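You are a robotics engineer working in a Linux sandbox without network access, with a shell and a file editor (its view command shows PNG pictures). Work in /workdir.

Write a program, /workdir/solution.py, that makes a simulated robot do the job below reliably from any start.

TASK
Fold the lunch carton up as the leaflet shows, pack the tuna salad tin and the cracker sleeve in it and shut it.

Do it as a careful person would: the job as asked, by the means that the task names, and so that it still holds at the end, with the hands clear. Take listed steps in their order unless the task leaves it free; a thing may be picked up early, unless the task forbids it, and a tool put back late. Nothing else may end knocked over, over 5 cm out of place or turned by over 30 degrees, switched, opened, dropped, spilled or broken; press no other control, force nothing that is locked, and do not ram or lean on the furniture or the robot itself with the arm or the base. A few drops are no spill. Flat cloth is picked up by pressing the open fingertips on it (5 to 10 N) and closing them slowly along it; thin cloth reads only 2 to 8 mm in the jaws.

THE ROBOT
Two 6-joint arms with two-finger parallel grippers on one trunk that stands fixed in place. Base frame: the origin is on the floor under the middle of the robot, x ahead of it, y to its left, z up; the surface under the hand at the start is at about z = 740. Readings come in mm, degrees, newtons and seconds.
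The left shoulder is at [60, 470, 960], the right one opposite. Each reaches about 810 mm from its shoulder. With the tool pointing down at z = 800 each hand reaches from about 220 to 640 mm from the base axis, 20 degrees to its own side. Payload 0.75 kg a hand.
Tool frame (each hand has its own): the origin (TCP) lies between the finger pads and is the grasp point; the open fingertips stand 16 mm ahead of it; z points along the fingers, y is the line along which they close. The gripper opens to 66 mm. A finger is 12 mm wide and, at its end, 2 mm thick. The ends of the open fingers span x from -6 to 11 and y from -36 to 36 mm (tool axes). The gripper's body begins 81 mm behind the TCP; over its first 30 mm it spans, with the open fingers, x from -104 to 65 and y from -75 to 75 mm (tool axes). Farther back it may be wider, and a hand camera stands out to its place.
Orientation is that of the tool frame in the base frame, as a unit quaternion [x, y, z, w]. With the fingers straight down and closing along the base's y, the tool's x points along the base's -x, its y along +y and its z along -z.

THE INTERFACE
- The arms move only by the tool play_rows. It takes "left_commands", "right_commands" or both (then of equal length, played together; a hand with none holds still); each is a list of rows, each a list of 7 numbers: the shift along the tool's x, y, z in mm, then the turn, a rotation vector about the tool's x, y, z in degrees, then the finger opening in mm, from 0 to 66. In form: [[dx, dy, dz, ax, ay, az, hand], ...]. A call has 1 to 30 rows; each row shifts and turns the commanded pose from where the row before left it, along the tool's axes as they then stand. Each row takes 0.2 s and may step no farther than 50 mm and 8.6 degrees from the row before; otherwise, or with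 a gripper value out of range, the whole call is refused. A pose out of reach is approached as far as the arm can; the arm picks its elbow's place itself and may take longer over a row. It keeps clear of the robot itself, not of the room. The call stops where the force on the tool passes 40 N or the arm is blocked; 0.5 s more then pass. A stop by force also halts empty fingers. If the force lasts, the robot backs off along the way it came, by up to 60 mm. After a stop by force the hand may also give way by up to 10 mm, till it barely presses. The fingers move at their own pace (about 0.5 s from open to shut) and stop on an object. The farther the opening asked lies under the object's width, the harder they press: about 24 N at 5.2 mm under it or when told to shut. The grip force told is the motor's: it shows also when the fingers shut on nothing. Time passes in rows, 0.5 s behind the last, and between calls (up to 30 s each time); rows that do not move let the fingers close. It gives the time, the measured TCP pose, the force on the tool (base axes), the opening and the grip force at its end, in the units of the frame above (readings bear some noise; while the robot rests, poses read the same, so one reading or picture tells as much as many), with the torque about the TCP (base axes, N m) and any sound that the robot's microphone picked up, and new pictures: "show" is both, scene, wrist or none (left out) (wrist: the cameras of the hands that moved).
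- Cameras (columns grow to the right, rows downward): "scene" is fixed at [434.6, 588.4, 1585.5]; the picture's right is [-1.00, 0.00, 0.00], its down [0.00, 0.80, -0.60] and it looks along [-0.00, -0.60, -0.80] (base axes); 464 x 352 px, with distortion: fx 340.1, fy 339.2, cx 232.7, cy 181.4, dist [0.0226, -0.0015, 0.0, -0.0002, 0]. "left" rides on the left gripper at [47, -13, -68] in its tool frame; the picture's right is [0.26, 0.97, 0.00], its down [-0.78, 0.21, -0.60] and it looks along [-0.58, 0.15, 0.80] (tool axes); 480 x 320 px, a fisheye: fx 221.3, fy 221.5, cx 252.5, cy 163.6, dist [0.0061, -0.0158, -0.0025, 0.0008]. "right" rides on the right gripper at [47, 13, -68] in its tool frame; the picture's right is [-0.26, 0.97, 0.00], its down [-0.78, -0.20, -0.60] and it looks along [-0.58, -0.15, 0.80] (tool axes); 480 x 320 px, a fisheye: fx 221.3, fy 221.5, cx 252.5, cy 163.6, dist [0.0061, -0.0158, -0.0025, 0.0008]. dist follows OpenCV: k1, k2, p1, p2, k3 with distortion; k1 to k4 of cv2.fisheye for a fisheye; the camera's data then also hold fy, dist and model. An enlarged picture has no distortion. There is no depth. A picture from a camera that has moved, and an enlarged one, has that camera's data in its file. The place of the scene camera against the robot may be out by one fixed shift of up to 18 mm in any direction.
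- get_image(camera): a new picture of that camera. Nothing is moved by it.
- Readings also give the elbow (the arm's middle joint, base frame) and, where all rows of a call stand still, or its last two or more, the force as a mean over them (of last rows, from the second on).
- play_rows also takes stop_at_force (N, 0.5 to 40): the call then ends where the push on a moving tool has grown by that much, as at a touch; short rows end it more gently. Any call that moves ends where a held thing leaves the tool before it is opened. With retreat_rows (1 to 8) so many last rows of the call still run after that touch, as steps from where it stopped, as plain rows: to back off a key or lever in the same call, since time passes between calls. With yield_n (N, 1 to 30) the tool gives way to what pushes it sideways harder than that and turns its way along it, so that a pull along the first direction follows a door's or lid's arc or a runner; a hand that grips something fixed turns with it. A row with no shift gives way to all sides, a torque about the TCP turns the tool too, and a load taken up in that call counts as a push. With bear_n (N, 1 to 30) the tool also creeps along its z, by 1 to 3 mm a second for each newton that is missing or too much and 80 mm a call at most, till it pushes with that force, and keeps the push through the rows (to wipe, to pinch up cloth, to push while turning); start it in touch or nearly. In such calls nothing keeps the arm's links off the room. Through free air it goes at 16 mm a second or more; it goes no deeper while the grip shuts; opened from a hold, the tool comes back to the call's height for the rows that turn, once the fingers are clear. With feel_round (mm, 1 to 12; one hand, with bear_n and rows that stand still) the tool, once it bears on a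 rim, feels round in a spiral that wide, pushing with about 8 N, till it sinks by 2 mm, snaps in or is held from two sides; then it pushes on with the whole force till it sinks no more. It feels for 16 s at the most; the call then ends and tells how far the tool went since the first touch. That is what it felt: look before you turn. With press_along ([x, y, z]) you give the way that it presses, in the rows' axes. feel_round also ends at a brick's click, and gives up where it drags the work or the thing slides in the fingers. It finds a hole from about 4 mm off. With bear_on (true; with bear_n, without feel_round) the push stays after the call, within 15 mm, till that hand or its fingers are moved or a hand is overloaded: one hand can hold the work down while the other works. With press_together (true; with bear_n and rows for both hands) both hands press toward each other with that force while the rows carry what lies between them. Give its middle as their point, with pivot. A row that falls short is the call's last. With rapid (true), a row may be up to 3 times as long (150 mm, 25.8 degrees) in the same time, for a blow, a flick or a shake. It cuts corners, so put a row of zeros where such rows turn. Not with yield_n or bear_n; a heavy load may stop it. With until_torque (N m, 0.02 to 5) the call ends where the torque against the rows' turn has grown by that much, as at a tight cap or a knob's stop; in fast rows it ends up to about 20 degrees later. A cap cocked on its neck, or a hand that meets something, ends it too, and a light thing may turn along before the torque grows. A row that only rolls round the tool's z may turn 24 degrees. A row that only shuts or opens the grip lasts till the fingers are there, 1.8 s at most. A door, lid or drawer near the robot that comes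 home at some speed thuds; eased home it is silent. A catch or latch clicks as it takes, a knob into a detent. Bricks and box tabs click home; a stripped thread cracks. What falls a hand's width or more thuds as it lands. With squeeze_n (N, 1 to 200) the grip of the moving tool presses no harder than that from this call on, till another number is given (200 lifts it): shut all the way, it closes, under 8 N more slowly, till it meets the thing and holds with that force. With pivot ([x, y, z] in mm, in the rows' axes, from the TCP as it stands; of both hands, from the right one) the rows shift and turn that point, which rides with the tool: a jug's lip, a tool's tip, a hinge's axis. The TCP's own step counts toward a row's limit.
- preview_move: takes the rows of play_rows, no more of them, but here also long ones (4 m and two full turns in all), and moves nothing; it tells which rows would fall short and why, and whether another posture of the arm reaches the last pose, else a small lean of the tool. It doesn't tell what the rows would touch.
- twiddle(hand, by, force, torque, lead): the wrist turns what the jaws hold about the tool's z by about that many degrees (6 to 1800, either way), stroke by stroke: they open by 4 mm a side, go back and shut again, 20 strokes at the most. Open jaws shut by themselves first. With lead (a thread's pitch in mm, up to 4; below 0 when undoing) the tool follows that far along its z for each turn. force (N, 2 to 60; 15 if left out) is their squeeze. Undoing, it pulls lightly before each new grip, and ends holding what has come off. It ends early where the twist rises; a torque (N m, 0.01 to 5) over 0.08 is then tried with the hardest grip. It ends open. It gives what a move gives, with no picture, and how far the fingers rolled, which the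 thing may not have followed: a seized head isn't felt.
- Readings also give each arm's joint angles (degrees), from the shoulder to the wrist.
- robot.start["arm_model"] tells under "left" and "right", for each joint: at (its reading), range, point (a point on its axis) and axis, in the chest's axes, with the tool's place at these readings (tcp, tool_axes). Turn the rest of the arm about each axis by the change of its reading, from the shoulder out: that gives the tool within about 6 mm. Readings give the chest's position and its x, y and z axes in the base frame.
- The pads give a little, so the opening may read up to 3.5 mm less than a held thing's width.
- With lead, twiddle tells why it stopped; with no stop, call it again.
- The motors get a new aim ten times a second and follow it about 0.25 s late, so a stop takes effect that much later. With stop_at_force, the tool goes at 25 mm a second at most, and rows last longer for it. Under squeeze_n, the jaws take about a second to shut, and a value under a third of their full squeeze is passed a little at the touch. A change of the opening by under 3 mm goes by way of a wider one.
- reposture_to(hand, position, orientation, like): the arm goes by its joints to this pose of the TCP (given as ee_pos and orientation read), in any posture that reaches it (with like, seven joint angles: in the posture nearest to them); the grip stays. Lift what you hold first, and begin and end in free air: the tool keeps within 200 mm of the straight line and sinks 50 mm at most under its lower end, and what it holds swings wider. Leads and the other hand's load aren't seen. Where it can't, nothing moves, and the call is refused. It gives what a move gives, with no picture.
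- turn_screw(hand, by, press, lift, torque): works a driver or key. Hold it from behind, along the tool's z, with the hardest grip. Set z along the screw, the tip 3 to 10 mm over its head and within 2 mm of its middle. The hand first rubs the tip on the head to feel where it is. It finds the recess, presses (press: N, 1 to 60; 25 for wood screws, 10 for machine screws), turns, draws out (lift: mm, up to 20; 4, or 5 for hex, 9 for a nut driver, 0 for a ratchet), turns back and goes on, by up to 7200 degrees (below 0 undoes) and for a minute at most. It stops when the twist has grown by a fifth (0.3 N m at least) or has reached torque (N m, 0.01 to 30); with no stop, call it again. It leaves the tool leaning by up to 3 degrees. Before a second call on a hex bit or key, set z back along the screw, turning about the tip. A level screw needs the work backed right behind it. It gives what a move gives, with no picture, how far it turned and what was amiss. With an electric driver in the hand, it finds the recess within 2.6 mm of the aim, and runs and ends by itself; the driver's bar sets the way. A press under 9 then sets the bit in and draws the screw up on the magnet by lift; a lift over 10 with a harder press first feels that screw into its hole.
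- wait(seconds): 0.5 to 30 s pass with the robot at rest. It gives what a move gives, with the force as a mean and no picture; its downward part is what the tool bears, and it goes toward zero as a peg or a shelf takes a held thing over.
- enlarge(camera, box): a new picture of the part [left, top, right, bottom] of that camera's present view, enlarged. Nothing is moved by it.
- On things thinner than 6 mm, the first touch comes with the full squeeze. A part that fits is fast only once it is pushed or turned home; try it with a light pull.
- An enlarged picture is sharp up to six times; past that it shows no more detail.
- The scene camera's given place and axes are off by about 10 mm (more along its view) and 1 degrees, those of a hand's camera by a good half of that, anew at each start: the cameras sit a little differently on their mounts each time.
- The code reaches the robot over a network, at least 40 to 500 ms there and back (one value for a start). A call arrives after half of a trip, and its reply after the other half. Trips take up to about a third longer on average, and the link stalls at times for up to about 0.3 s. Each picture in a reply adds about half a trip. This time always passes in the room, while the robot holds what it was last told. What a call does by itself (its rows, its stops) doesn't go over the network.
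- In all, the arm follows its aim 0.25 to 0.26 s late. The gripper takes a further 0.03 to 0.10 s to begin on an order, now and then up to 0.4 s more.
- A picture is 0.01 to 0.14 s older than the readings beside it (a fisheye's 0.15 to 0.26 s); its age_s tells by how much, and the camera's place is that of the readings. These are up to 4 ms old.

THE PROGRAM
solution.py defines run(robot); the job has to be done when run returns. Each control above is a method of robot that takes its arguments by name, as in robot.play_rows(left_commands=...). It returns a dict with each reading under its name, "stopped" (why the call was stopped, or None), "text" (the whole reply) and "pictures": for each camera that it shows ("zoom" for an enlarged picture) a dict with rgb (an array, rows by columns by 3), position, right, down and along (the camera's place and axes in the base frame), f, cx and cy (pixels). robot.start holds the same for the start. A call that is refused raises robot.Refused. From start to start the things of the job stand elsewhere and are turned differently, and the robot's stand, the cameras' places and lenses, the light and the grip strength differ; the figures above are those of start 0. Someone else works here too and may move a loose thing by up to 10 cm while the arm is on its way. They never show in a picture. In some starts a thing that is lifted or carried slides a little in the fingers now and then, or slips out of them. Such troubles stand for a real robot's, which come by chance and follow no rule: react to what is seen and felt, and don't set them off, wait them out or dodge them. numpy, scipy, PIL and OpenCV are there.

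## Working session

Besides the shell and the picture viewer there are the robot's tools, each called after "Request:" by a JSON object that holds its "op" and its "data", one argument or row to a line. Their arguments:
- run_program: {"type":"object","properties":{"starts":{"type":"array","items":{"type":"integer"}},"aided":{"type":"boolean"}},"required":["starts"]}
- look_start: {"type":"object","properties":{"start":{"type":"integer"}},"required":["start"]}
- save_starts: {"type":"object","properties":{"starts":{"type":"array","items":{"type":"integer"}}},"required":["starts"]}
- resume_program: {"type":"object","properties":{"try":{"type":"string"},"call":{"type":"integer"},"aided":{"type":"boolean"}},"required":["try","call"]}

Start 0 reads:
time: 0.0
left_ee_pos: [334.8, 112.2, 982.3]
left_orientation: [0.003, 1.0, 0.009, -0.006]
left_contact_force: [0.9, -0.1, -0.3]
left_moment: [-0.05, -0.01, 0.02]
left_finger_gap: 66.0
left_finger_force: 0.2
left_joint angles: [52.5, 19.9, 0.0, 77.7, 0.0, 83.6, 52.2]
left_elbow: [156.0, 344.9, 1221.9]
right_ee_pos: [321.3, -146.0, 1000.4]
right_orientation: [-0.003, 1.0, -0.008, -0.006]
right_contact_force: [0.1, -0.3, 0.7]
right_moment: [-0.01, 0.0, -0.04]
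right_finger_gap: 66.0
right_finger_force: 0.1
right_joint angles: [51.1, 12.5, 0.0, 85.1, 0.0, 83.6, 50.7]
right_elbow: [137.0, -374.0, 1239.9]
chest position: [0.1, -0.1, 959.9]
chest axes: [[1.0, 0.0, 0.0], [0.0, 1.0, 0.0], [0.0, 0.0, 1.0]]
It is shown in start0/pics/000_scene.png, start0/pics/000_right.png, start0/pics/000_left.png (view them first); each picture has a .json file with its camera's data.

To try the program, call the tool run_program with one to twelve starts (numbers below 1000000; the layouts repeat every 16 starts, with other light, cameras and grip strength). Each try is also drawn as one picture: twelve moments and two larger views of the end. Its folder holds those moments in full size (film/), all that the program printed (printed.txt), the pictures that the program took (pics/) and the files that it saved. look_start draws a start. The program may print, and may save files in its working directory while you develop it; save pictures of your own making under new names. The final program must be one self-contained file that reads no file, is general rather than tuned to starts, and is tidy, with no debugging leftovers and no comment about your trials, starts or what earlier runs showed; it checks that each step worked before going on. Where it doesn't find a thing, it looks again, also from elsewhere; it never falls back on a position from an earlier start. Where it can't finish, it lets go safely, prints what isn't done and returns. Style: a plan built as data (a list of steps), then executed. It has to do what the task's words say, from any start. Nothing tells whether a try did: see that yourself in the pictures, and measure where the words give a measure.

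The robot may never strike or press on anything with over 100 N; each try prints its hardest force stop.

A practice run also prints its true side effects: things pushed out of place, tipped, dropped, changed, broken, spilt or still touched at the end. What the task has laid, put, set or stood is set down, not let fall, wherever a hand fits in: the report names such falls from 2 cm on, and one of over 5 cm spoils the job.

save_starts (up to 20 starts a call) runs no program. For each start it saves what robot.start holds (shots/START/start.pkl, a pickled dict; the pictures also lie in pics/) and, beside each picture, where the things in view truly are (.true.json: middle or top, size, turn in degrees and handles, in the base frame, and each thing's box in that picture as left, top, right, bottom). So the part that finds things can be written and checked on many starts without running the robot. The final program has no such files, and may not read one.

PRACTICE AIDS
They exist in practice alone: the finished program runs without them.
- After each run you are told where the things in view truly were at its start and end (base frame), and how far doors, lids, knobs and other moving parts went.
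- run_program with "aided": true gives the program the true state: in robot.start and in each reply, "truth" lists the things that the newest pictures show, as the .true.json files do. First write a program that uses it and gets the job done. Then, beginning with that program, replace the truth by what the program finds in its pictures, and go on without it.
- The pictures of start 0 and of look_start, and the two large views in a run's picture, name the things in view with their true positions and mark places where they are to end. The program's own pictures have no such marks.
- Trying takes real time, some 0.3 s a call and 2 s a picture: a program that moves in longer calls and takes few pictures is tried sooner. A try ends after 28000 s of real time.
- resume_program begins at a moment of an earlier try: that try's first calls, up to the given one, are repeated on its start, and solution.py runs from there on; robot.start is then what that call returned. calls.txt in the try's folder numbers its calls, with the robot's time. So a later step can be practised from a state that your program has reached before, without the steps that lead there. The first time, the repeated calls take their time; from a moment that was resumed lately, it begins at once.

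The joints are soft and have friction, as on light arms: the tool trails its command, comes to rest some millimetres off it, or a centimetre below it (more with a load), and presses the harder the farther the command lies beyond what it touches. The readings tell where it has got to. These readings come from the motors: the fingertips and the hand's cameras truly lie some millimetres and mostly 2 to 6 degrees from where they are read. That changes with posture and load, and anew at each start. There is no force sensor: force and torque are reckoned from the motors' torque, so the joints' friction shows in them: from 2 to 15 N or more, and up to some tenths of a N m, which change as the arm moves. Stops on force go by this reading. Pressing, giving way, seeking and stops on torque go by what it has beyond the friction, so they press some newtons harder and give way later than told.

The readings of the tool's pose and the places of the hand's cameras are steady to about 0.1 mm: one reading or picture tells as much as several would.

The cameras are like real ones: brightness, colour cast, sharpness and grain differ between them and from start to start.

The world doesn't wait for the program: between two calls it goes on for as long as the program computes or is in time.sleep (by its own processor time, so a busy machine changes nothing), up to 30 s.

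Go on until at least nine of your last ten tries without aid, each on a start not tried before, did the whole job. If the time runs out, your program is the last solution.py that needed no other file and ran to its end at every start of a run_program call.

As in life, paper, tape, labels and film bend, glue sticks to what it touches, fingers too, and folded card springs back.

```bash
cd /workdir; ls -laR . | head -50; cat start0/pics/*.json; nproc; free -g; python3 -c "import sys,cv2,numpy,scipy;print(sys.version,cv2.__version__,numpy.__version__,scipy.__version__)"
```

```text
.:
total 16
drwxr-xr-x  4 agent agent 4096 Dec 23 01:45 .
drwxr-xr-x 22 root  root  4096 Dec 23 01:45 ..
drwxr-xr-x  2 agent agent 4096 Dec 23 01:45 pics
drwxr-xr-x  3 agent agent 4096 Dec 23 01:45 start0

./pics:
total 8
drwxr-xr-x 2 agent agent 4096 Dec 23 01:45 .
drwxr-xr-x 4 agent agent 4096 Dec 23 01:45 ..

./start0:
total 12
drwxr-xr-x 3 agent agent 4096 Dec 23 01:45 .
drwxr-xr-x 4 agent agent 4096 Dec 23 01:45 ..
drwxr-xr-x 2 agent agent 4096 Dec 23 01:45 pics

./start0/pics:
total 756
drwxr-xr-x 2 agent agent   4096 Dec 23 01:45 .
drwxr-xr-x 3 agent agent   4096 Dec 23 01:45 ..
-rw-r--r-- 1 agent agent    271 Jan  1  1970 000_left.json
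-rw-r--r-- 1 agent agent 221687 Jan  1  1970 000_left.png
-rw-r--r-- 1 agent agent    274 Jan  1  1970 000_right.json
-rw-r--r-- 1 agent agent 261254 Jan  1  1970 000_right.png
-rw-r--r-- 1 agent agent    269 Jan  1  1970 000_scene.json
-rw-r--r-- 1 agent agent 264598 Jan  1  1970 000_scene.png
{"position": [287.5, 97.8, 1050.6], "right": [-0.2521, 0.9675, 0.0188], "down": [0.7839, 0.1928, 0.5902], "along": [0.5673, 0.1635, -0.8071], "f": 221.3, "cx": 252.5, "cy": 163.6, "fy": 221.5, "dist": [0.0061, -0.0158, -0.0025, 0.0008], "model": "fisheye", "age_s": 0.18}{"position": [274.6, -132.7, 1068.9], "right": [0.2497, 0.9681, -0.0202], "down": [0.7846, -0.1901, 0.5903], "along": [0.5676, -0.1632, -0.807], "f": 221.3, "cx": 252.5, "cy": 163.6, "fy": 221.5, "dist": [0.0061, -0.0158, -0.0025, 0.0008], "model": "fisheye", "age_s": 0.17}{"position": [434.6, 588.4, 1585.5], "right": [-1.0, 0.0049, 0.0], "down": [0.0039, 0.8026, -0.5964], "along": [-0.0029, -0.5964, -0.8027], "f": 340.1, "cx": 232.7, "cy": 181.4, "fy": 339.2, "dist": [0.0226, -0.0015, 0.0, -0.0002, 0], "model": "radial", "age_s": 0.066}2
               total        used        free      shared  buff/cache   available
Mem:               3           0           3           0           0           3
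Swap:              0           0           0
3.13.15 (main, Aug  5 2026, 12:25:43) [GCC 15.3.0] 4.12.0 2.3.5 1.16.1
```

View /workdir/start0/pics/000_scene.png

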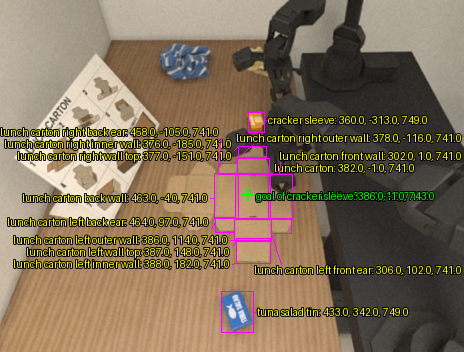

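View /workdir/start0/pics/000_right.png

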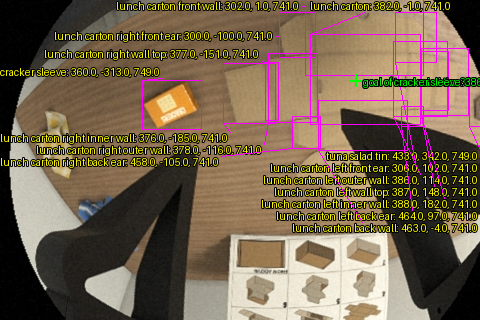

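View /workdir/start0/pics/000_left.png

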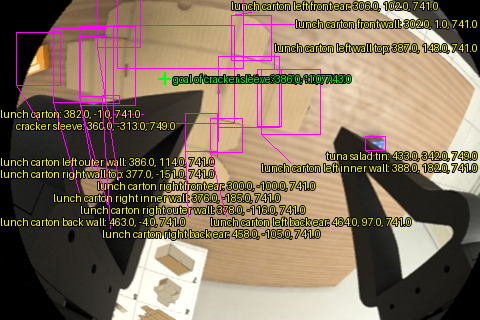

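Request:
{"op": "save_starts", "data": {
  "starts": [0,1,2,3,4,5,6,7,8,9,10,11,12,13,14,15]
}}

```text
shots/0: start.pkl, pics/000_scene.true.json, pics/000_right.true.json, pics/000_left.true.json
shots/1: start.pkl, pics/000_scene.true.json, pics/000_right.true.json, pics/000_left.true.json
shots/2: start.pkl, pics/000_scene.true.json, pics/000_right.true.json, pics/000_left.true.json
shots/3: start.pkl, pics/000_scene.true.json, pics/000_right.true.json, pics/000_left.true.json
shots/4: start.pkl, pics/000_scene.true.json, pics/000_right.true.json, pics/000_left.true.json
shots/5: start.pkl, pics/000_scene.true.json, pics/000_right.true.json, pics/000_left.true.json
shots/6: start.pkl, pics/000_scene.true.json, pics/000_right.true.json, pics/000_left.true.json
shots/7: start.pkl, pics/000_scene.true.json, pics/000_right.true.json, pics/000_left.true.json
shots/8: start.pkl, pics/000_scene.true.json, pics/000_right.true.json, pics/000_left.true.json
shots/9: start.pkl, pics/000_scene.true.json, pics/000_right.true.json, pics/000_left.true.json
shots/10: start.pkl, pics/000_scene.true.json, pics/000_right.true.json, pics/000_left.true.json
shots/11: start.pkl, pics/000_scene.true.json, pics/000_right.true.json, pics/000_left.true.json
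shots/12: start.pkl, pics/000_scene.true.json, pics/000_right.true.json, pics/000_left.true.json
shots/13: start.pkl, pics/000_scene.true.json, pics/000_right.true.json, pics/000_left.true.json
shots/14: start.pkl, pics/000_scene.true.json, pics/000_right.true.json, pics/000_left.true.json
shots/15: start.pkl, pics/000_scene.true.json, pics/000_right.true.json, pics/000_left.true.json
```

```bash
cd /workdir; ls shots/0 shots/0/pics; cat shots/0/pics/000_scene.true.json; echo; python3 -c "
import pickle
d=pickle.load(open('shots/0/start.pkl','rb'))
for k,v in d.items():
    if k=='pictures':
        for c,p in v.items(): print(c,{a:(b if a!='rgb' else b.shape) for a,b in p.items()})
    else: print(k,':',v)
"
```

```text
shots/0:
pics
start.pkl

shots/0/pics:
000_left.json
000_left.png
000_left.true.json
000_right.json
000_right.png
000_right.true.json
000_scene.json
000_scene.png
000_scene.true.json
{"time_s": 0.0, "things": [{"name": "lunch carton", "centre": [382.0, -1.0, 741.0], "size": [166.0, 98.0, 3.0], "yaw": -92.0, "tilt": 0, "foot_top_z": [740.0, 743.0], "box": [235, 173, 270, 219]}, {"name": "tuna salad tin", "centre": [433.0, 342.0, 749.0], "size": [82.0, 52.0, 18.0], "yaw": -69.0, "tilt": 0, "foot_top_z": [740.0, 758.0], "box": [221, 291, 253, 332]}, {"name": "lunch carton inside", "top": [386.0, -1.0, 743.0], "size": [122.0, 71.0], "yaw": -92.0}, {"name": "cracker sleeve", "centre": [360.0, -313.0, 749.0], "size": [80.0, 48.0, 18.0], "yaw": -81.0, "tilt": 0, "foot_top_z": [740.0, 758.0], "box": [248, 112, 264, 132]}, {"name": "lunch carton left front ear", "centre": [306.0, 102.0, 741.0], "handles": [[311.0, 118.0, 741.0]], "moves": "turns", "axis": [1.0, -0.03, 0.0], "pivot": [303.0, 81.0, 741.0], "now": -0.0, "shut_open": [90.0, 0.0], "box": [271, 218,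 291, 233]}, {"name": "lunch carton left outer wall", "centre": [386.0, 114.0, 741.0], "moves": "turns", "axis": [1.0, -0.03, 0.0], "pivot": [385.0, 82.0, 741.0], "now": -0.0, "shut_open": [90.0, 0.0], "box": [234, 218, 271, 240]}, {"name": "lunch carton left wall top", "centre": [387.0, 148.0, 741.0], "moves": "turns", "axis": [1.0, -0.03, 0.0], "pivot": [387.0, 145.0, 741.0], "now": -0.0, "shut_open": [90.0, 0.0], "box": [236, 238, 270, 241]}, {"name": "lunch carton left inner wall", "centre": [388.0, 182.0, 741.0], "handles": [[389.0, 206.0, 741.0]], "moves": "turns", "axis": [1.0, -0.03, 0.0], "pivot": [387.0, 152.0, 741.0], "now": -0.0, "shut_open": [90.0, 0.0], "box": [236, 240, 270, 263]}, {"name": "lunch carton right wall top", "centre": [377.0, -151.0, 741.0], "moves": "turns", "axis": [-1.0, 0.03, 0.0], "pivot": [377.0, -148.0, 741.0], "now": -0.0, "shut_open": [90.0, 0.0], "box": [238, 157, 266, 158]}, {"name": "lunch carton right front ear", "centre": [300.0, -100.0, 741.0], "handles": [[303.0, -116.0, 741.0]], "moves": "turns", "axis": [-1.0, 0.03, 0.0], "pivot": [298.0, -79.0, 741.0], "now": -0.0, "shut_open": [90.0, 0.0]}, {"name": "lunch carton right inner wall", "centre": [376.0, -185.0, 741.0], "handles": [[375.0, -208.0, 741.0]], "moves": "turns", "axis": [-1.0, 0.03, 0.0], "pivot": [377.0, -154.0, 741.0], "now": -0.0, "shut_open": [90.0, 0.0], "box": [238, 146, 266, 157]}, {"name": "lunch carton right outer wall", "centre": [378.0, -116.0, 741.0], "moves": "turns", "axis": [-1.0, 0.03, 0.0], "pivot": [379.0, -85.0, 741.0], "now": -0.0, "shut_open": [90.0, 0.0], "box": [237, 158, 269, 174]}, {"name": "lunch carton front wall", "centre": [302.0, 1.0, 741.0], "moves": "turns", "axis": [0.03, 1.0, 0.0], "pivot": [333.0, 0.0, 741.0], "now": 0.0, "shut_open":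 [90.0, 0.0], "box": [268, 174, 292, 219]}, {"name": "lunch carton left back ear", "centre": [464.0, 97.0, 741.0], "handles": [[461.0, 113.0, 741.0]], "moves": "turns", "axis": [1.0, -0.03, 0.0], "pivot": [466.0, 76.0, 741.0], "now": 0.0, "shut_open": [90.0, 0.0], "box": [215, 217, 234, 232]}, {"name": "lunch carton right back ear", "centre": [458.0, -105.0, 741.0], "handles": [[454.0, -121.0, 741.0]], "moves": "turns", "axis": [-1.0, 0.03, 0.0], "pivot": [461.0, -84.0, 741.0], "now": 0.0, "shut_open": [90.0, 0.0], "box": [218, 163, 237, 174]}, {"name": "lunch carton back wall", "centre": [463.0, -4.0, 741.0], "moves": "turns", "axis": [-0.03, -1.0, 0.0], "pivot": [431.0, -3.0, 741.0], "now": -0.0, "shut_open": [90.0, 0.0], "box": [214, 173, 238, 218]}]}
stopped : None
text : time: 0.0
left_ee_pos: [334.8, 112.2, 982.3]
left_orientation: [0.003, 1.0, 0.009, -0.006]
left_contact_force: [0.9, -0.1, -0.3]
left_moment: [-0.05, -0.01, 0.02]
left_finger_gap: 66.0
left_finger_force: 0.2
left_joint angles: [52.5, 19.9, 0.0, 77.7, 0.0, 83.6, 52.2]
left_elbow: [156.0, 344.9, 1221.9]
right_ee_pos: [321.3, -146.0, 1000.4]
right_orientation: [-0.003, 1.0, -0.008, -0.006]
right_contact_force: [0.1, -0.3, 0.7]
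right_moment: [-0.01, 0.0, -0.04]
right_finger_gap: 66.0
right_finger_force: 0.1
right_joint angles: [51.1, 12.5, 0.0, 85.1, 0.0, 83.6, 50.7]
right_elbow: [137.0, -374.0, 1239.9]
chest position: [0.1, -0.1, 959.9]
chest axes: [[1.0, 0.0, 0.0], [0.0, 1.0, 0.0], [0.0, 0.0, 1.0]]
time : 0.0
left_ee_pos : [334.8, 112.2, 982.3]
left_orientation : [0.003, 1.0, 0.009, -0.006]
left_contact_force : [0.9, -0.1, -0.3]
left_moment : [-0.05, -0.01, 0.02]
left_finger_gap : 66.0
left_finger_force : 0.2
left_joint angles : [52.5, 19.9, 0.0, 77.7, 0.0, 83.6, 52.2]
left_elbow : [156.0, 344.9, 1221.9]
right_ee_pos : [321.3, -146.0, 1000.4]
right_orientation : [-0.003, 1.0, -0.008, -0.006]
right_contact_force : [0.1, -0.3, 0.7]
right_moment : [-0.01, 0.0, -0.04]
right_finger_gap : 66.0
right_finger_force : 0.1
right_joint angles : [51.1, 12.5, 0.0, 85.1, 0.0, 83.6, 50.7]
right_elbow : [137.0, -374.0, 1239.9]
chest position : [0.1, -0.1, 959.9]
chest axes : [[1.0, 0.0, 0.0], [0.0, 1.0, 0.0], [0.0, 0.0, 1.0]]
scene {'position': array([ 434.6,  588.4, 1585.5]), 'right': array([-1.    ,  0.0049,  0.    ]), 'down': array([ 0.0039,  0.8026, -0.5964]), 'along': array([-0.0029, -0.5964, -0.8027]), 'f': 340.1, 'cx': 232.7, 'cy': 181.4, 'fy': 339.2, 'dist': array([ 0.0226, -0.0015,  0.    , -0.0002,  0.    ]), 'model': 'radial', 'age_s': 0.066, 'rgb': (352, 464, 3)}
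right {'position': array([ 274.6, -132.7, 1068.9]), 'right': array([ 0.2497,  0.9681, -0.0202]), 'down': array([ 0.7846, -0.1901,  0.5903]), 'along': array([ 0.5676, -0.1632, -0.807 ]), 'f': 221.3, 'cx': 252.5, 'cy': 163.6, 'fy': 221.5, 'dist': array([ 0.0061, -0.0158, -0.0025,  0.0008]), 'model': 'fisheye', 'age_s': 0.17, 'rgb': (320, 480, 3)}
left {'position': array([ 287.5,   97.8, 1050.6]), 'right': array([-0.2521,  0.9675,  0.0188]), 'down': array([0.7839, 0.1928, 0.5902]), 'along': array([ 0.5673,  0.1635, -0.8071]), 'f': 221.3, 'cx': 252.5, 'cy': 163.6, 'fy': 221.5, 'dist': array([ 0.0061, -0.0158, -0.0025,  0.0008]), 'model': 'fisheye', 'age_s': 0.18, 'rgb': (320, 480, 3)}
arm_model : {'left': {'at': [52.48, 19.91, 0.0, 77.74, -0.03, 83.62, 52.18], 'range': [[-175.0, 175.0], [-104.0, 70.0], [0.0, 0.0], [2.0, 178.0], [-175.0, 175.0], [-105.0, 126.0], [-175.0, 175.0]], 'point': [[60.0, 470.0, -48.0], [60.0, 470.0, 0.0], [60.0, 470.0, 0.0], [156.3, 344.6, 261.8], [277.0, 187.4, 235.2], [337.4, 108.7, 221.8], [336.0, 110.6, 117.1]], 'axis': [[0.0, 0.0, -1.0], [0.7931, 0.609, 0.0], [0.0, 0.0, 0.0], [0.7931, 0.609, 0.0], [-0.6036, 0.7861, 0.1332], [0.7932, 0.609, 0.0005], [0.0132, -0.0179, 0.9998]], 'slides': [False, False, False, False, False, False, False], 'tcp': [334.8, 112.3, 22.1], 'tool_axes': [[-0.9999, 0.0044, 0.0125], [0.0046, 0.9998, 0.0179], [-0.0124, 0.0179, -0.9998]]}, 'right': {'at': [51.12, 12.51, 0.0, 85.13, 0.03, 83.56, 50.74], 'range': [[-175.0, 175.0], [-104.0, 70.0], [0.0, 0.0], [2.0, 178.0], [-175.0, 175.0], [-105.0, 126.0], [-175.0, 175.0]], 'point': [[60.0, -470.0, -48.1], [60.0, -470.0, 0.0], [60.0, -470.0, 0.0], [137.3, -374.1, 280.0], [261.7, -219.8, 253.4], [323.9, -142.7, 240.1], [322.5, -144.4, 135.4]], 'axis': [[0.0, 0.0, 1.0], [-0.7785,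 0.6277, 0.0], [0.0, 0.0, 0.0], [-0.7785, 0.6277, 0.0], [0.6221, 0.7716, -0.133], [-0.7784, 0.6277, 0.0005], [-0.0136, -0.016, -0.9998]], 'slides': [False, False, False, False, False, False, False], 'tcp': [321.3, -145.9, 40.4], 'tool_axes': [[-0.9999, -0.0056, 0.0129], [-0.0058, 0.9999, -0.0159], [-0.0128, -0.016, -0.9998]]}}
```

```bash
cd /workdir; mkdir -p v; python3 -c "
import cv2,numpy as np
ims=[cv2.imread(f'shots/{i}/pics/000_scene.png') for i in range(16)]
cv2.imwrite('v/all.png',np.vstack([np.hstack(ims[i*4:i*4+4]) for i in range(4)]))
cv2.imwrite('v/s0.png',cv2.resize(ims[0],None,fx=3,fy=3,interpolation=cv2.INTER_CUBIC))
"
```

```text
(no output)
```

View /workdir/v/all.png

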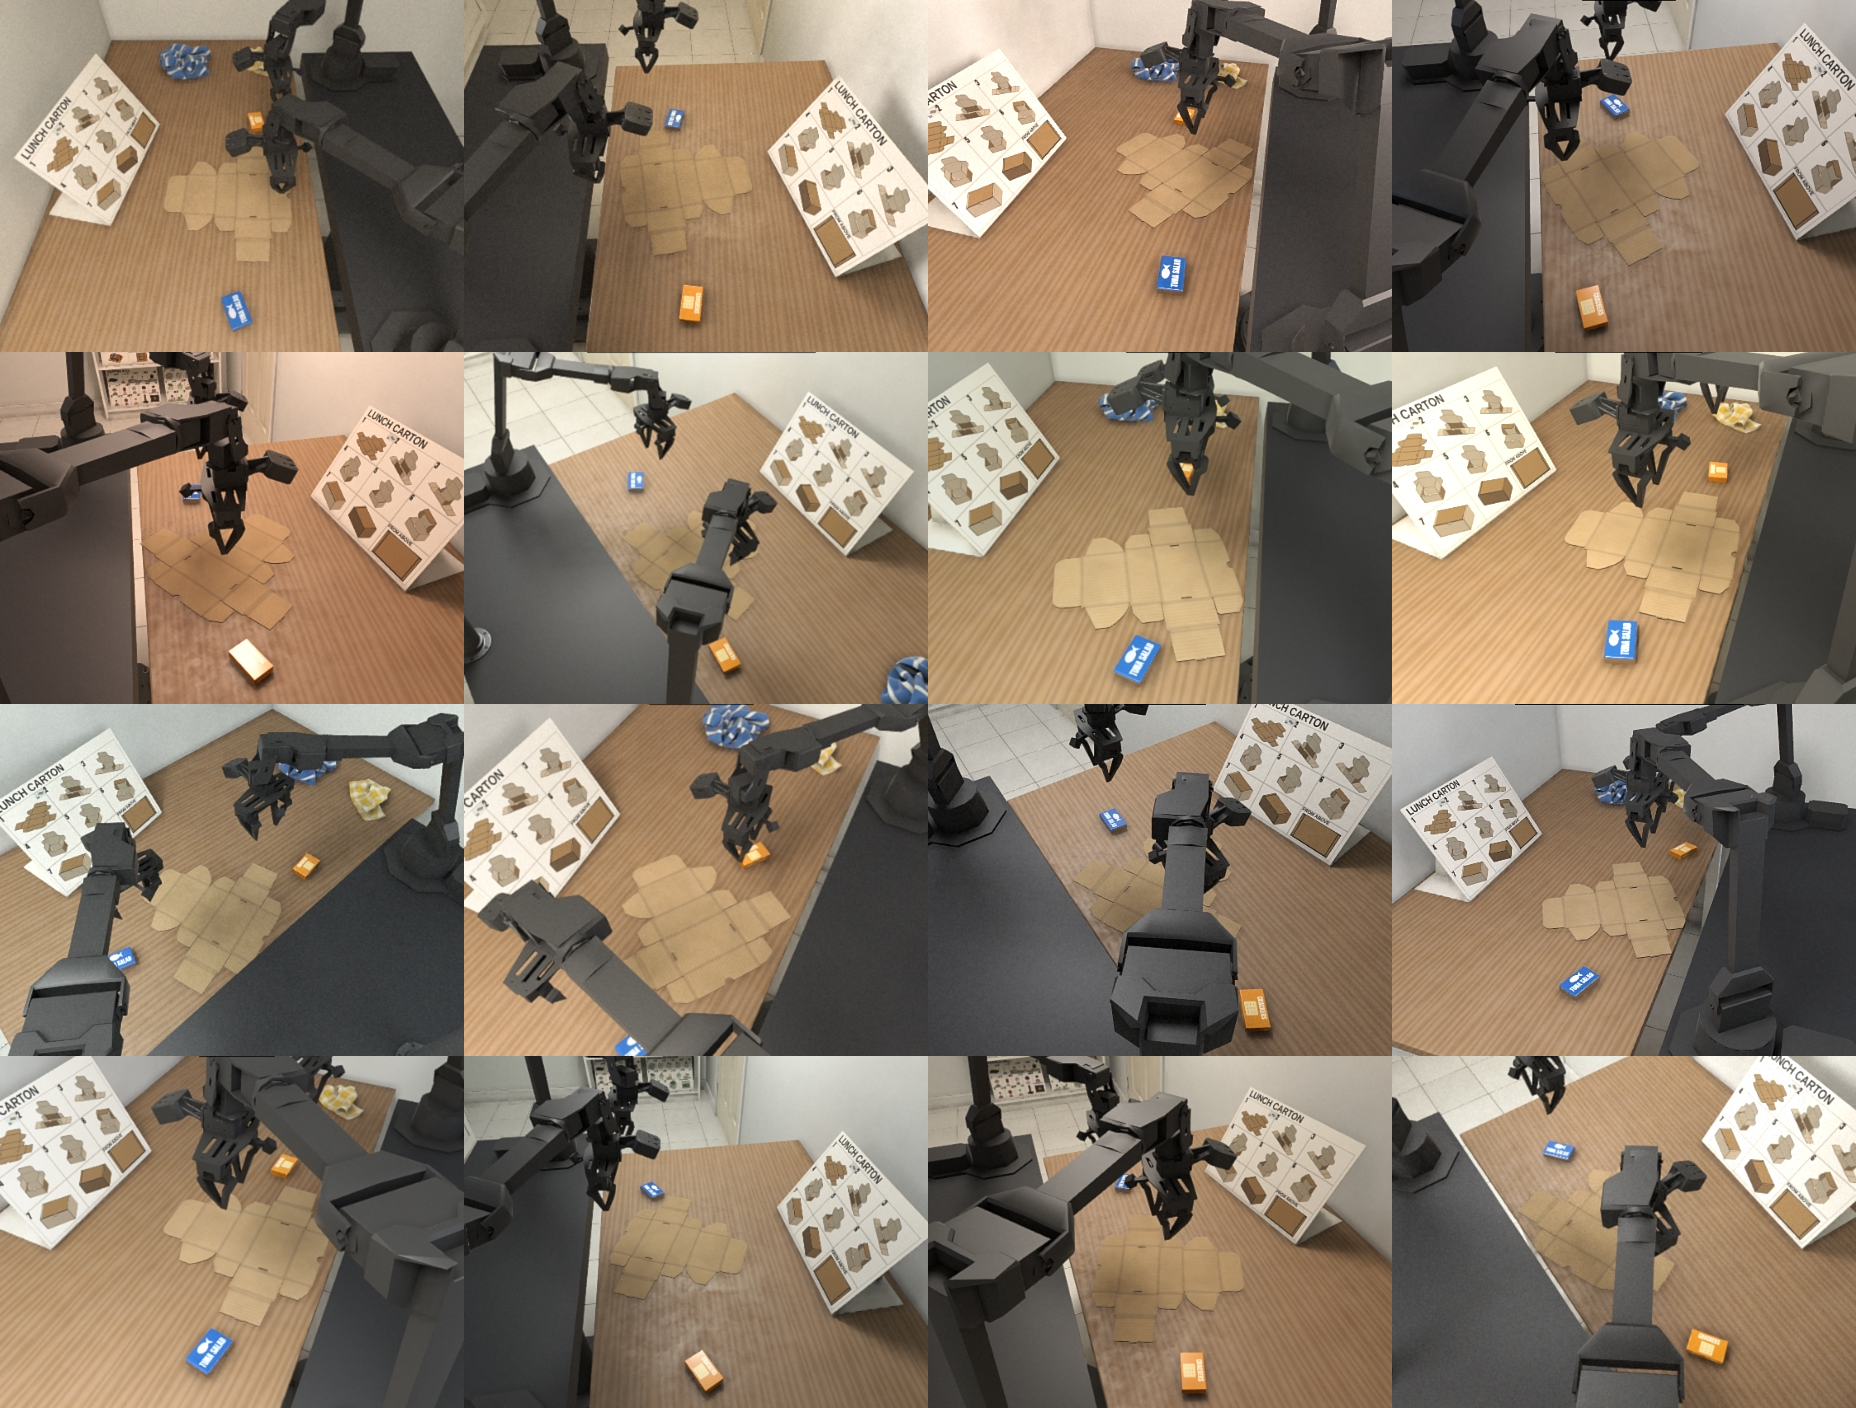

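```bash
cd /workdir; python3 -c "
import json,pickle,numpy as np
names=set()
for i in range(16):
    T={}
    for c in ['scene','left','right']:
        for t in json.load(open(f'shots/{i}/pics/000_{c}.true.json'))['things']: T[t['name']]=t
    names|=set(T)
    d=pickle.load(open(f'shots/{i}/start.pkl','rb'))
    print(i,[(n[:5],T[n]['centre'],T[n]['size'],T[n]['yaw']) for n in ['lunch carton','tuna salad tin','cracker sleeve'] if n in T], d['pictures']['scene']['position'],d['pictures']['scene']['f'],d['pictures']['left']['f'], d['chest position'])
print(names)
"
cat > solution.py <<'E'
import numpy as np
def run(robot):
    r=robot.enlarge(camera='scene',box=[330,20,464,150])
    r=robot.enlarge(camera='scene',box=[300,60,464,280])
    r=robot.play_rows(right_commands=[[-12,10,-3,0,-6,0,66]]*9,show='both')
    print(r['text'])
    robot.enlarge(camera='right',box=[120,0,400,200])
    for t in r['truth']: print(t)
E
```

```text
0 [('lunch', [382.0, -1.0, 741.0], [166.0, 98.0, 3.0], -92.0), ('tuna ', [433.0, 342.0, 749.0], [82.0, 52.0, 18.0], -69.0), ('crack', [360.0, -313.0, 749.0], [80.0, 48.0, 18.0], -81.0)] [ 434.6  588.4 1585.5] 340.1 221.3 [0.1, -0.1, 959.9]
1 [('lunch', [364.0, 51.0, 741.0], [166.0, 98.0, 3.0], -83.0), ('tuna ', [411.0, 304.0, 749.0], [82.0, 52.0, 18.0], -104.0), ('crack', [437.0, -295.0, 749.0], [80.0, 48.0, 18.0], -99.0)] [ 430.1 -517.4 1608.6] 358.4 221.3 [0.0, -0.0, 959.9]
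2 [('lunch', [345.0, -27.0, 741.0], [166.0, 98.0, 3.0], -118.0), ('tuna ', [333.0, 303.0, 749.0], [82.0, 52.0, 18.0], -82.0), ('crack', [445.0, -318.0, 749.0], [80.0, 48.0, 18.0], -93.0)] [ 236.8  744.6 1354.1] 370.2 221.3 [-0.1, -0.1, 959.9]
3 [('lunch', [340.0, 69.0, 741.0], [166.0, 98.0, 3.0], -68.0), ('tuna ', [415.0, 351.0, 749.0], [82.0, 52.0, 18.0], -63.0), ('crack', [293.0, -229.0, 749.0], [80.0, 48.0, 18.0], -82.0)] [ 323.5 -554.  1566.4] 424.8 221.3 [0.1, 0.1, 960.2]
4 [('lunch', [354.0, -33.0, 741.0], [166.0, 98.0, 3.0], -53.0), ('tuna ', [357.0, 306.0, 749.0], [82.0, 52.0, 18.0], -102.0), ('crack', [389.0, -297.0, 749.0], [80.0, 48.0, 18.0], -64.0)] [ 285.8 -706.5 1411.6] 398.0 221.3 [0.2, 0.0, 959.8]
5 [('lunch', [360.0, -26.0, 741.0], [166.0, 98.0, 3.0], -74.0), ('tuna ', [408.0, 353.0, 749.0], [82.0, 52.0, 18.0], -119.0), ('crack', [294.0, -309.0, 749.0], [80.0, 48.0, 18.0], -97.0)] [ -51.8 -698.2 1848.1] 478.3 221.3 [-0.0, -0.0, 959.9]
6 [('lunch', [334.0, 72.0, 741.0], [166.0, 98.0, 3.0], -71.0), ('tuna ', [368.0, 303.0, 749.0], [82.0, 52.0, 18.0], -104.0), ('crack', [385.0, -301.0, 749.0], [80.0, 48.0, 18.0], -97.0)] [ 254.1  700.9 1383.7] 422.6 221.3 [0.1, -0.0, 959.9]
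7 [('lunch', [328.0, 26.0, 741.0], [166.0, 98.0, 3.0], -85.0), ('tuna ', [354.0, 321.0, 749.0], [82.0, 52.0, 18.0], -72.0), ('crack', [329.0, -301.0, 749.0], [80.0, 48.0, 18.0], -79.0)] [ 173.7  744.3 1357.8] 440.8 221.3 [-0.0, -0.0, 959.9]
8 [('lunch', [327.0, 14.0, 741.0], [166.0, 98.0, 3.0], -73.0), ('tuna ', [432.0, 310.0, 749.0], [82.0, 52.0, 18.0], -106.0), ('crack', [308.0, -285.0, 749.0], [80.0, 48.0, 18.0], -82.0)] [ -40.6  347.7 1642. ] 371.8 221.3 [0.1, 0.0, 960.2]
9 [('lunch', [368.0, 89.0, 741.0], [166.0, 98.0, 3.0], -124.0), ('tuna ', [379.0, 353.0, 749.0], [82.0, 52.0, 18.0], -112.0), ('crack', [370.0, -192.0, 749.0], [80.0, 48.0, 18.0], -124.0)] [ 168.2  491.8 1612.1] 428.0 221.3 [0.3, 0.1, 959.8]
10 [('lunch', [356.0, 26.0, 741.0], [166.0, 98.0, 3.0], -64.0), ('tuna ', [414.0, 329.0, 749.0], [82.0, 52.0, 18.0], -94.0), ('crack', [376.0, -317.0, 749.0], [80.0, 48.0, 18.0], -121.0)] [  55.2 -489.6 1565. ] 418.7 221.3 [-0.1, 0.0, 959.9]
11 [('lunch', [387.0, 8.0, 741.0], [166.0, 98.0, 3.0], -61.0), ('tuna ', [414.0, 342.0, 749.0], [82.0, 52.0, 18.0], -111.0), ('crack', [336.0, -301.0, 749.0], [80.0, 48.0, 18.0], -117.0)] [  55.1 1036.3 1556.7] 478.3 221.3 [-0.2, -0.1, 960.0]
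12 [('lunch', [332.0, 22.0, 741.0], [166.0, 98.0, 3.0], -89.0), ('tuna ', [349.0, 327.0, 749.0], [82.0, 52.0, 18.0], -101.0), ('crack', [406.0, -263.0, 749.0], [80.0, 48.0, 18.0], -94.0)] [ 182.2  663.9 1468. ] 420.2 221.3 [0.1, 0.0, 959.9]
13 [('lunch', [369.0, 86.0, 741.0], [166.0, 98.0, 3.0], -114.0), ('tuna ', [366.0, 323.0, 749.0], [82.0, 52.0, 18.0], -61.0), ('crack', [440.0, -341.0, 749.0], [80.0, 48.0, 18.0], -64.0)] [ 369.7 -681.7 1490.2] 361.4 221.3 [0.0, -0.0, 959.8]
14 [('lunch', [362.0, -36.0, 741.0], [166.0, 98.0, 3.0], -112.0), ('tuna ', [430.0, 333.0, 749.0], [82.0, 52.0, 18.0], -121.0), ('crack', [376.0, -348.0, 749.0], [80.0, 48.0, 18.0], -109.0)] [ 187.3 -692.8 1485.7] 381.5 221.3 [0.0, -0.1, 959.9]
15 [('lunch', [332.0, 60.0, 741.0], [166.0, 98.0, 3.0], -68.0), ('tuna ', [404.0, 354.0, 749.0], [82.0, 52.0, 18.0], -53.0), ('crack', [383.0, -319.0, 749.0], [80.0, 48.0, 18.0], -56.0)] [ 121.5 -396.  1621.7] 393.6 221.3 [-0.0, -0.0, 960.1]
{'lunch carton right front ear', 'tuna salad tin', 'lunch carton right inner wall', 'lunch carton left back ear', 'lunch carton lid', 'lunch carton left wall top', 'lunch carton left outer wall', 'lunch carton tuck flap', 'lunch carton front wall', 'lunch carton right wall top', 'lunch carton right outer wall', 'lunch carton right lid wing', 'lunch carton left front ear', 'lunch carton back wall', 'lunch carton left inner wall', 'lunch carton left lid wing', 'lunch carton right back ear', 'lunch carton', 'cracker sleeve', 'lunch carton inside'}
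```

Request:
{"op": "run_program", "data": {
  "starts": [1],
  "aided": true
}}

```text
start 1: the program ran to its end; ended at 5 s after 4 calls; force stops 0; side effects: none; picture: runs/002_start1/film.png
truly, at the start (base frame, mm): lunch carton middle [364.0, 51.0, 741.0], turned -83.0 degrees; tuna salad tin middle [411.0, 304.0, 749.0], turned -104.0 degrees; lunch carton inside top [368.0, 51.0, 743.0], turned -83.0 degrees; cracker sleeve middle [437.0, -295.0, 749.0], turned -99.0 degrees; lunch carton left inner wall middle [342.0, 233.0, 741.0], turned to -0.0 degrees (shut 90.0, open 0.0); lunch carton left wall top middle [346.0, 200.0, 741.0], turned to -0.0 degrees (shut 90.0, open 0.0); lunch carton left outer wall middle [350.0, 165.0, 741.0], turned to -0.0 degrees (shut 90.0, open 0.0); lunch carton left back ear middle [430.0, 161.0, 741.0], turned to 0.0 degrees (shut 90.0, open 0.0); lunch carton right front ear middle [297.0, -59.0, 741.0], turned to -0.0 degrees (shut 90.0, open 0.0); lunch carton left front ear middle [273.0, 142.0, 741.0], turned to -0.0 degrees (shut 90.0, open 0.0); lunch carton right wall top middle [381.0, -98.0, 741.0], turned to -0.0 degrees (shut 90.0, open 0.0); lunch carton right outer wall middle [377.0, -63.0, 741.0], turned to -0.0 degrees (shut 90.0, open 0.0); lunch carton right inner wall middle [385.0, -132.0, 741.0], turned to -0.0 degrees (shut 90.0, open 0.0); lunch carton left lid wing middle [510.0, 164.0, 741.0], turned to 0.0 degrees (shut 90.0, open 0.0); lunch carton front wall middle [284.0, 41.0, 741.0], turned to 0.0 degrees (shut 90.0, open 0.0); lunch carton back wall middle [444.0, 60.0, 741.0], turned to -0.0 degrees (shut 90.0, open 0.0)
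truly, at the end (base frame, mm): lunch carton middle [364.0, 51.0, 741.0], turned -83.0 degrees; tuna salad tin middle [411.0, 304.0, 749.0], turned -104.0 degrees; lunch carton inside top [368.0, 51.0, 743.0], turned -83.0 degrees; cracker sleeve middle [437.0, -295.0, 749.0], turned -99.0 degrees; lunch carton left inner wall middle [342.0, 233.0, 741.0], turned to -0.0 degrees (shut 90.0, open 0.0); lunch carton left wall top middle [346.0, 200.0, 741.0], turned to -0.0 degrees (shut 90.0, open 0.0); lunch carton left outer wall middle [350.0, 165.0, 741.0], turned to -0.0 degrees (shut 90.0, open 0.0); lunch carton left back ear middle [430.0, 161.0, 741.0], turned to 0.0 degrees (shut 90.0, open 0.0); lunch carton left front ear middle [273.0, 142.0, 741.0], turned to -0.0 degrees (shut 90.0, open 0.0); lunch carton left lid wing middle [510.0, 164.0, 741.0], turned to 0.0 degrees (shut 90.0, open 0.0); lunch carton back wall middle [444.0, 60.0, 741.0], turned to -0.0 degrees (shut 90.0, open 0.0); lunch carton front wall middle [284.0, 41.0, 741.0], turned to 0.0 degrees (shut 90.0, open 0.0); lunch carton lid middle [522.0, 69.0, 741.0], turned to -0.0 degrees (shut 90.0, open 0.0); lunch carton right outer wall middle [377.0, -63.0, 741.0], turned to -0.0 degrees (shut 90.0, open 0.0); lunch carton right front ear middle [297.0, -59.0, 741.0], turned to -0.0 degrees (shut 90.0, open 0.0); lunch carton right wall top middle [381.0, -98.0, 741.0], turned to -0.0 degrees (shut 90.0, open 0.0)
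truly, parts that move: lunch carton left inner wall turns from 90 (shut) to 0 (open) degrees: -0 at the start, -0 to -0 on the way, -0 at the end; lunch carton left wall top turns from 90 (shut) to 0 (open) degrees: -0 at the start, -0 to -0 on the way, -0 at the end; lunch carton left outer wall turns from 90 (shut) to 0 (open) degrees: -0 at the start, -0 to -0 on the way, -0 at the end; lunch carton left back ear turns from 90 (shut) to 0 (open) degrees: 0 at the start, 0 to 0 on the way, 0 at the end; lunch carton right front ear turns from 90 (shut) to 0 (open) degrees: -0 at the start, -0 to -0 on the way, -0 at the end; lunch carton left front ear turns from 90 (shut) to 0 (open) degrees: -0 at the start, -0 to -0 on the way, -0 at the end; lunch carton right wall top turns from 90 (shut) to 0 (open) degrees: -0 at the start, -0 to -0 on the way, -0 at the end; lunch carton right outer wall turns from 90 (shut) to 0 (open) degrees: -0 at the start, -0 to -0 on the way, -0 at the end
, 48.0, 18.0], 'yaw': -99.0, 'tilt': 0, 'foot_top_z': [740.0, 758.0]}
{'name': 'lunch carton left inner wall', 'centre': [342.0, 233.0, 741.0], 'handles': [[339.0, 256.0, 741.0]], 'moves': 'turns', 'axis': [0.99, 0.12, 0.0], 'pivot': [346.0, 203.0, 741.0], 'now': -0.0, 'shut_open': [90.0, 0.0]}
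{'name': 'lunch carton left wall top', 'centre': [346.0, 200.0, 741.0], 'moves': 'turns', 'axis': [0.99, 0.12, 0.0], 'pivot': [347.0, 196.0, 741.0], 'now': -0.0, 'shut_open': [90.0, 0.0]}
{'name': 'lunch carton left outer wall', 'centre': [350.0, 165.0, 741.0], 'moves': 'turns', 'axis': [0.99, 0.12, 0.0], 'pivot': [354.0, 133.0, 741.0], 'now': -0.0, 'shut_open': [90.0, 0.0]}
{'name': 'lunch carton left back ear', 'centre': [430.0, 161.0, 741.0], 'handles': [[425.0, 176.0, 741.0]], 'moves': 'turns', 'axis': [0.99, 0.12, 0.0], 'pivot': [435.0, 140.0, 741.0], 'now': 0.0, 'shut_open': [90.0, 0.0]}
{'name': 'lunch carton left front ear', 'centre': [273.0, 142.0, 741.0], 'handles': [[275.0, 158.0, 741.0]], 'moves': 'turns', 'axis': [0.99, 0.12, 0.0], 'pivot': [274.0, 121.0, 741.0], 'now': -0.0, 'shut_open': [90.0, 0.0]}
{'name': 'lunch carton left lid wing', 'centre': [510.0, 164.0, 741.0], 'handles': [[517.0, 188.0, 741.0]], 'moves': 'turns', 'axis': [0.99, 0.12, 0.0], 'pivot': [512.0, 141.0, 741.0], 'now': 0.0, 'shut_open': [90.0, 0.0]}
{'name': 'lunch carton back wall', 'centre': [444.0, 60.0, 741.0], 'moves': 'turns', 'axis': [0.12, -0.99, 0.0], 'pivot': [412.0, 56.0, 741.0], 'now': -0.0, 'shut_open': [90.0, 0.0]}
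{'name': 'lunch carton front wall', 'centre': [284.0, 41.0, 741.0], 'moves': 'turns', 'axis': [-0.12, 0.99, 0.0], 'pivot': [315.0, 45.0, 741.0], 'now': 0.0, 'shut_open': [90.0, 0.0]}
{'name': 'lunch carton lid', 'centre': [522.0, 69.0, 741.0], 'moves': 'turns', 'axis': [0.12, -0.99, 0.0], 'pivot': [475.0, 64.0, 741.0], 'now': -0.0, 'shut_open': [90.0, 0.0]}
{'name': 'lunch carton right outer wall', 'centre': [377.0, -63.0, 741.0], 'moves': 'turns', 'axis': [-0.99, -0.12, 0.0], 'pivot': [373.0, -32.0, 741.0], 'now': -0.0, 'shut_open': [90.0, 0.0]}
{'name': 'lunch carton right front ear', 'centre': [297.0, -59.0, 741.0], 'handles': [[303.0, -74.0, 741.0]], 'moves': 'turns', 'axis': [-0.99, -0.12, 0.0], 'pivot': [292.0, -38.0, 741.0], 'now': -0.0, 'shut_open': [90.0, 0.0]}
{'name': 'lunch carton right wall top', 'centre': [381.0, -98.0, 741.0], 'moves': 'turns', 'axis': [-0.99, -0.12, 0.0], 'pivot': [381.0, -95.0, 741.0], 'now': -0.0, 'shut_open': [90.0, 0.0]}
```

```bash
cd /workdir; find runs | head -40; cat runs/002_start1/calls.txt; head -30 runs/002_start1/printed.txt; cat runs/002_start1/pics/*zoom*.json | head -c 1500
```

```text
runs
runs/002_start1
runs/002_start1/film
runs/002_start1/film/01_0s.png
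runs/002_start1/film/07_4s.png
runs/002_start1/film/05_4s.png
runs/002_start1/film/04_4s.png
runs/002_start1/film/10_5s.png
runs/002_start1/film/02_0s.png
runs/002_start1/film/08_4s.png
runs/002_start1/film/00_0s.png
runs/002_start1/film/11_5s.png
runs/002_start1/film/09_5s.png
runs/002_start1/film/06_4s.png
runs/002_start1/film/03_4s.png
runs/002_start1/calls.txt
runs/002_start1/solution.py
runs/002_start1/printed.txt
runs/002_start1/pics
runs/002_start1/pics/004_zoom.png
runs/002_start1/pics/000_scene.png
runs/002_start1/pics/000_left.json
runs/002_start1/pics/003_right.png
runs/002_start1/pics/000_left.png
runs/002_start1/pics/002_zoom.json
runs/002_start1/pics/000_scene.json
runs/002_start1/pics/003_scene.json
runs/002_start1/pics/003_scene.png
runs/002_start1/pics/000_right.png
runs/002_start1/pics/001_zoom.png
runs/002_start1/pics/001_zoom.json
runs/002_start1/pics/004_zoom.json
runs/002_start1/pics/003_right.json
runs/002_start1/pics/002_zoom.png
runs/002_start1/pics/000_right.json
runs/002_start1/film.png
1 0.2 s enlarge
2 0.8 s enlarge
3 3.7 s play_rows
4 4.5 s enlarge
time: 3.7
left_ee_pos: [358.6, 214.7, 1051.8]
left_orientation: [0.002, 1.0, 0.006, -0.009]
left_contact_force: [-0.9, 0.7, -0.1]
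left_moment: [0.09, 0.03, 0.03]
left_finger_gap: 66.0
left_finger_force: 0.1
left_joint angles: [40.5, 7.3, 0.0, 82.4, 0.1, 91.5, 40.3]
left_elbow: [134.2, 406.8, 1250.0]
right_ee_pos: [351.8, -19.0, 1126.9]
right_orientation: [-0.008, 0.896, -0.011, 0.444]
right_contact_force: [-2.1, -8.5, -2.6]
right_moment: [-0.11, 0.09, 0.03]
right_finger_gap: 66.0
right_finger_force: 0.1
right_joint angles: [73.7, 23.6, 0.0, 59.3, -50.8, 82.3, 73.0]
right_elbow: [109.1, -302.0, 1210.9]
right joints allow a turn about the tool's z of: [100.0, -240.0]
chest position: [0.0, -0.0, 959.9]
chest axes: [[1.0, 0.0, 0.0], [0.0, 1.0, 0.0], [0.0, 0.0, 1.0]]
{'name': 'lunch carton', 'centre': [364.0, 51.0, 741.0], 'size': [166.0, 98.0, 3.0], 'yaw': -83.0, 'tilt': 0, 'foot_top_z': [740.0, 743.0]}
{'name': 'tuna salad tin', 'centre': [411.0, 304.0, 749.0], 'size': [82.0, 52.0, 18.0], 'yaw': -104.0, 'tilt': 0, 'foot_top_z': [740.0, 758.0]}
{'name': 'lunch carton inside', 'top': [368.0, 51.0, 743.0], 'size': [122.0, 71.0], 'yaw': -83.0}
{'name': 'cracker sleeve', 'centre': [437.0, -295.0, 749.0], 'size': [80.0, 48.0, 18.0], 'yaw': -99.0, 'tilt': 0, 'foot_top_z': [740.0, 758.0]}
{'name': 'lunch carton left inner wall', 'centre': [342.0, 233.0, 741.0], 'handles': [[339.0, 256.0, 741.0]], 'moves': 'turns', 'axis': [0.99, 0.12, 0.0], 'pivot': [346.0, 203.0, 741.0], 'now': -0.0, 'shut_open': [90.0, 0.0]}
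{'name': 'lunch carton left wall top', 'centre': [346.0, 200.0, 741.0], 'moves': 'turns', 'axis': [0.99, 0.12, 0.0], 'pivot': [347.0, 196.0, 741.0], 'now': -0.0, 'shut_open': [90.0, 0.0]}
{'name': 'lunch carton left outer wall', 'centre': [350.0, 165.0, 741.0], 'moves': 'turns', 'axis': [0.99, 0.12, 0.0], 'pivot': [354.0, 133.0, 741.0], 'now': -0.0, 'shut_open': [90.0, 0.0]}
{'name': 'lunch carton left back ear', 'centre': [430.0, 161.0, 741.0], 'handles': [[425.0, 176.0, 741.0]], 'moves': 'turns', 'axis': [0.99, 0.12, 0.0], 'pivot': [435.0, 140.0, 741.0], 'now': 0.0, 'shut_open': [90.0, 0.0]}
{'name': 'lunch carton left front ear', 'centre': [273.0, 142.0, 741.0], 'handles': [[275.0, 158.0, 741.0]], 'moves': 'turns', 'axis': [0.99, 0.12, 0.0], 'pivot': [274.0, 121.0, 741.0], 'now': -0.0, 'shut_open': [90.0, 0.0]}
{'name': 'lunch carton left lid wing', 'centre': [510.0, 164.0, 741.0], 'handles': [[517.0, 188.0, 741.0]], 'moves': 'turns', 'axis': [0.99, 0.12, 0.0], 'pivot': [512.0, 141.0, 741.0], 'now': 0.0, 'shut_open': [90.0, 0.0]}
{"position": [430.1, -517.4, 1608.6], "right": [0.9972, -0.0753, 0.0], "down": [-0.0624, -0.8264, -0.5597], "along": [0.0421, 0.5581, -0.8287], "f": 980.0, "cx": -184.2, "cy": 439.7, "age_s": 0.035}{"position": [430.1, -517.4, 1608.6], "right": [0.9972, -0.0753, 0.0], "down": [-0.0624, -0.8264, -0.5597], "along": [0.0421, 0.5581, -0.8287], "f": 577.7, "cx": 81.8, "cy": 195.4, "age_s": 0.073}{"position": [269.0, -6.8, 1130.5], "right": [0.1504, 0.9727, 0.177], "down": [-0.0097, -0.1775, 0.9841], "along": [0.9886, -0.1497, -0.0173], "f": 245.1, "cx": 220.2, "cy": 359.6, "age_s": 0.231}
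```

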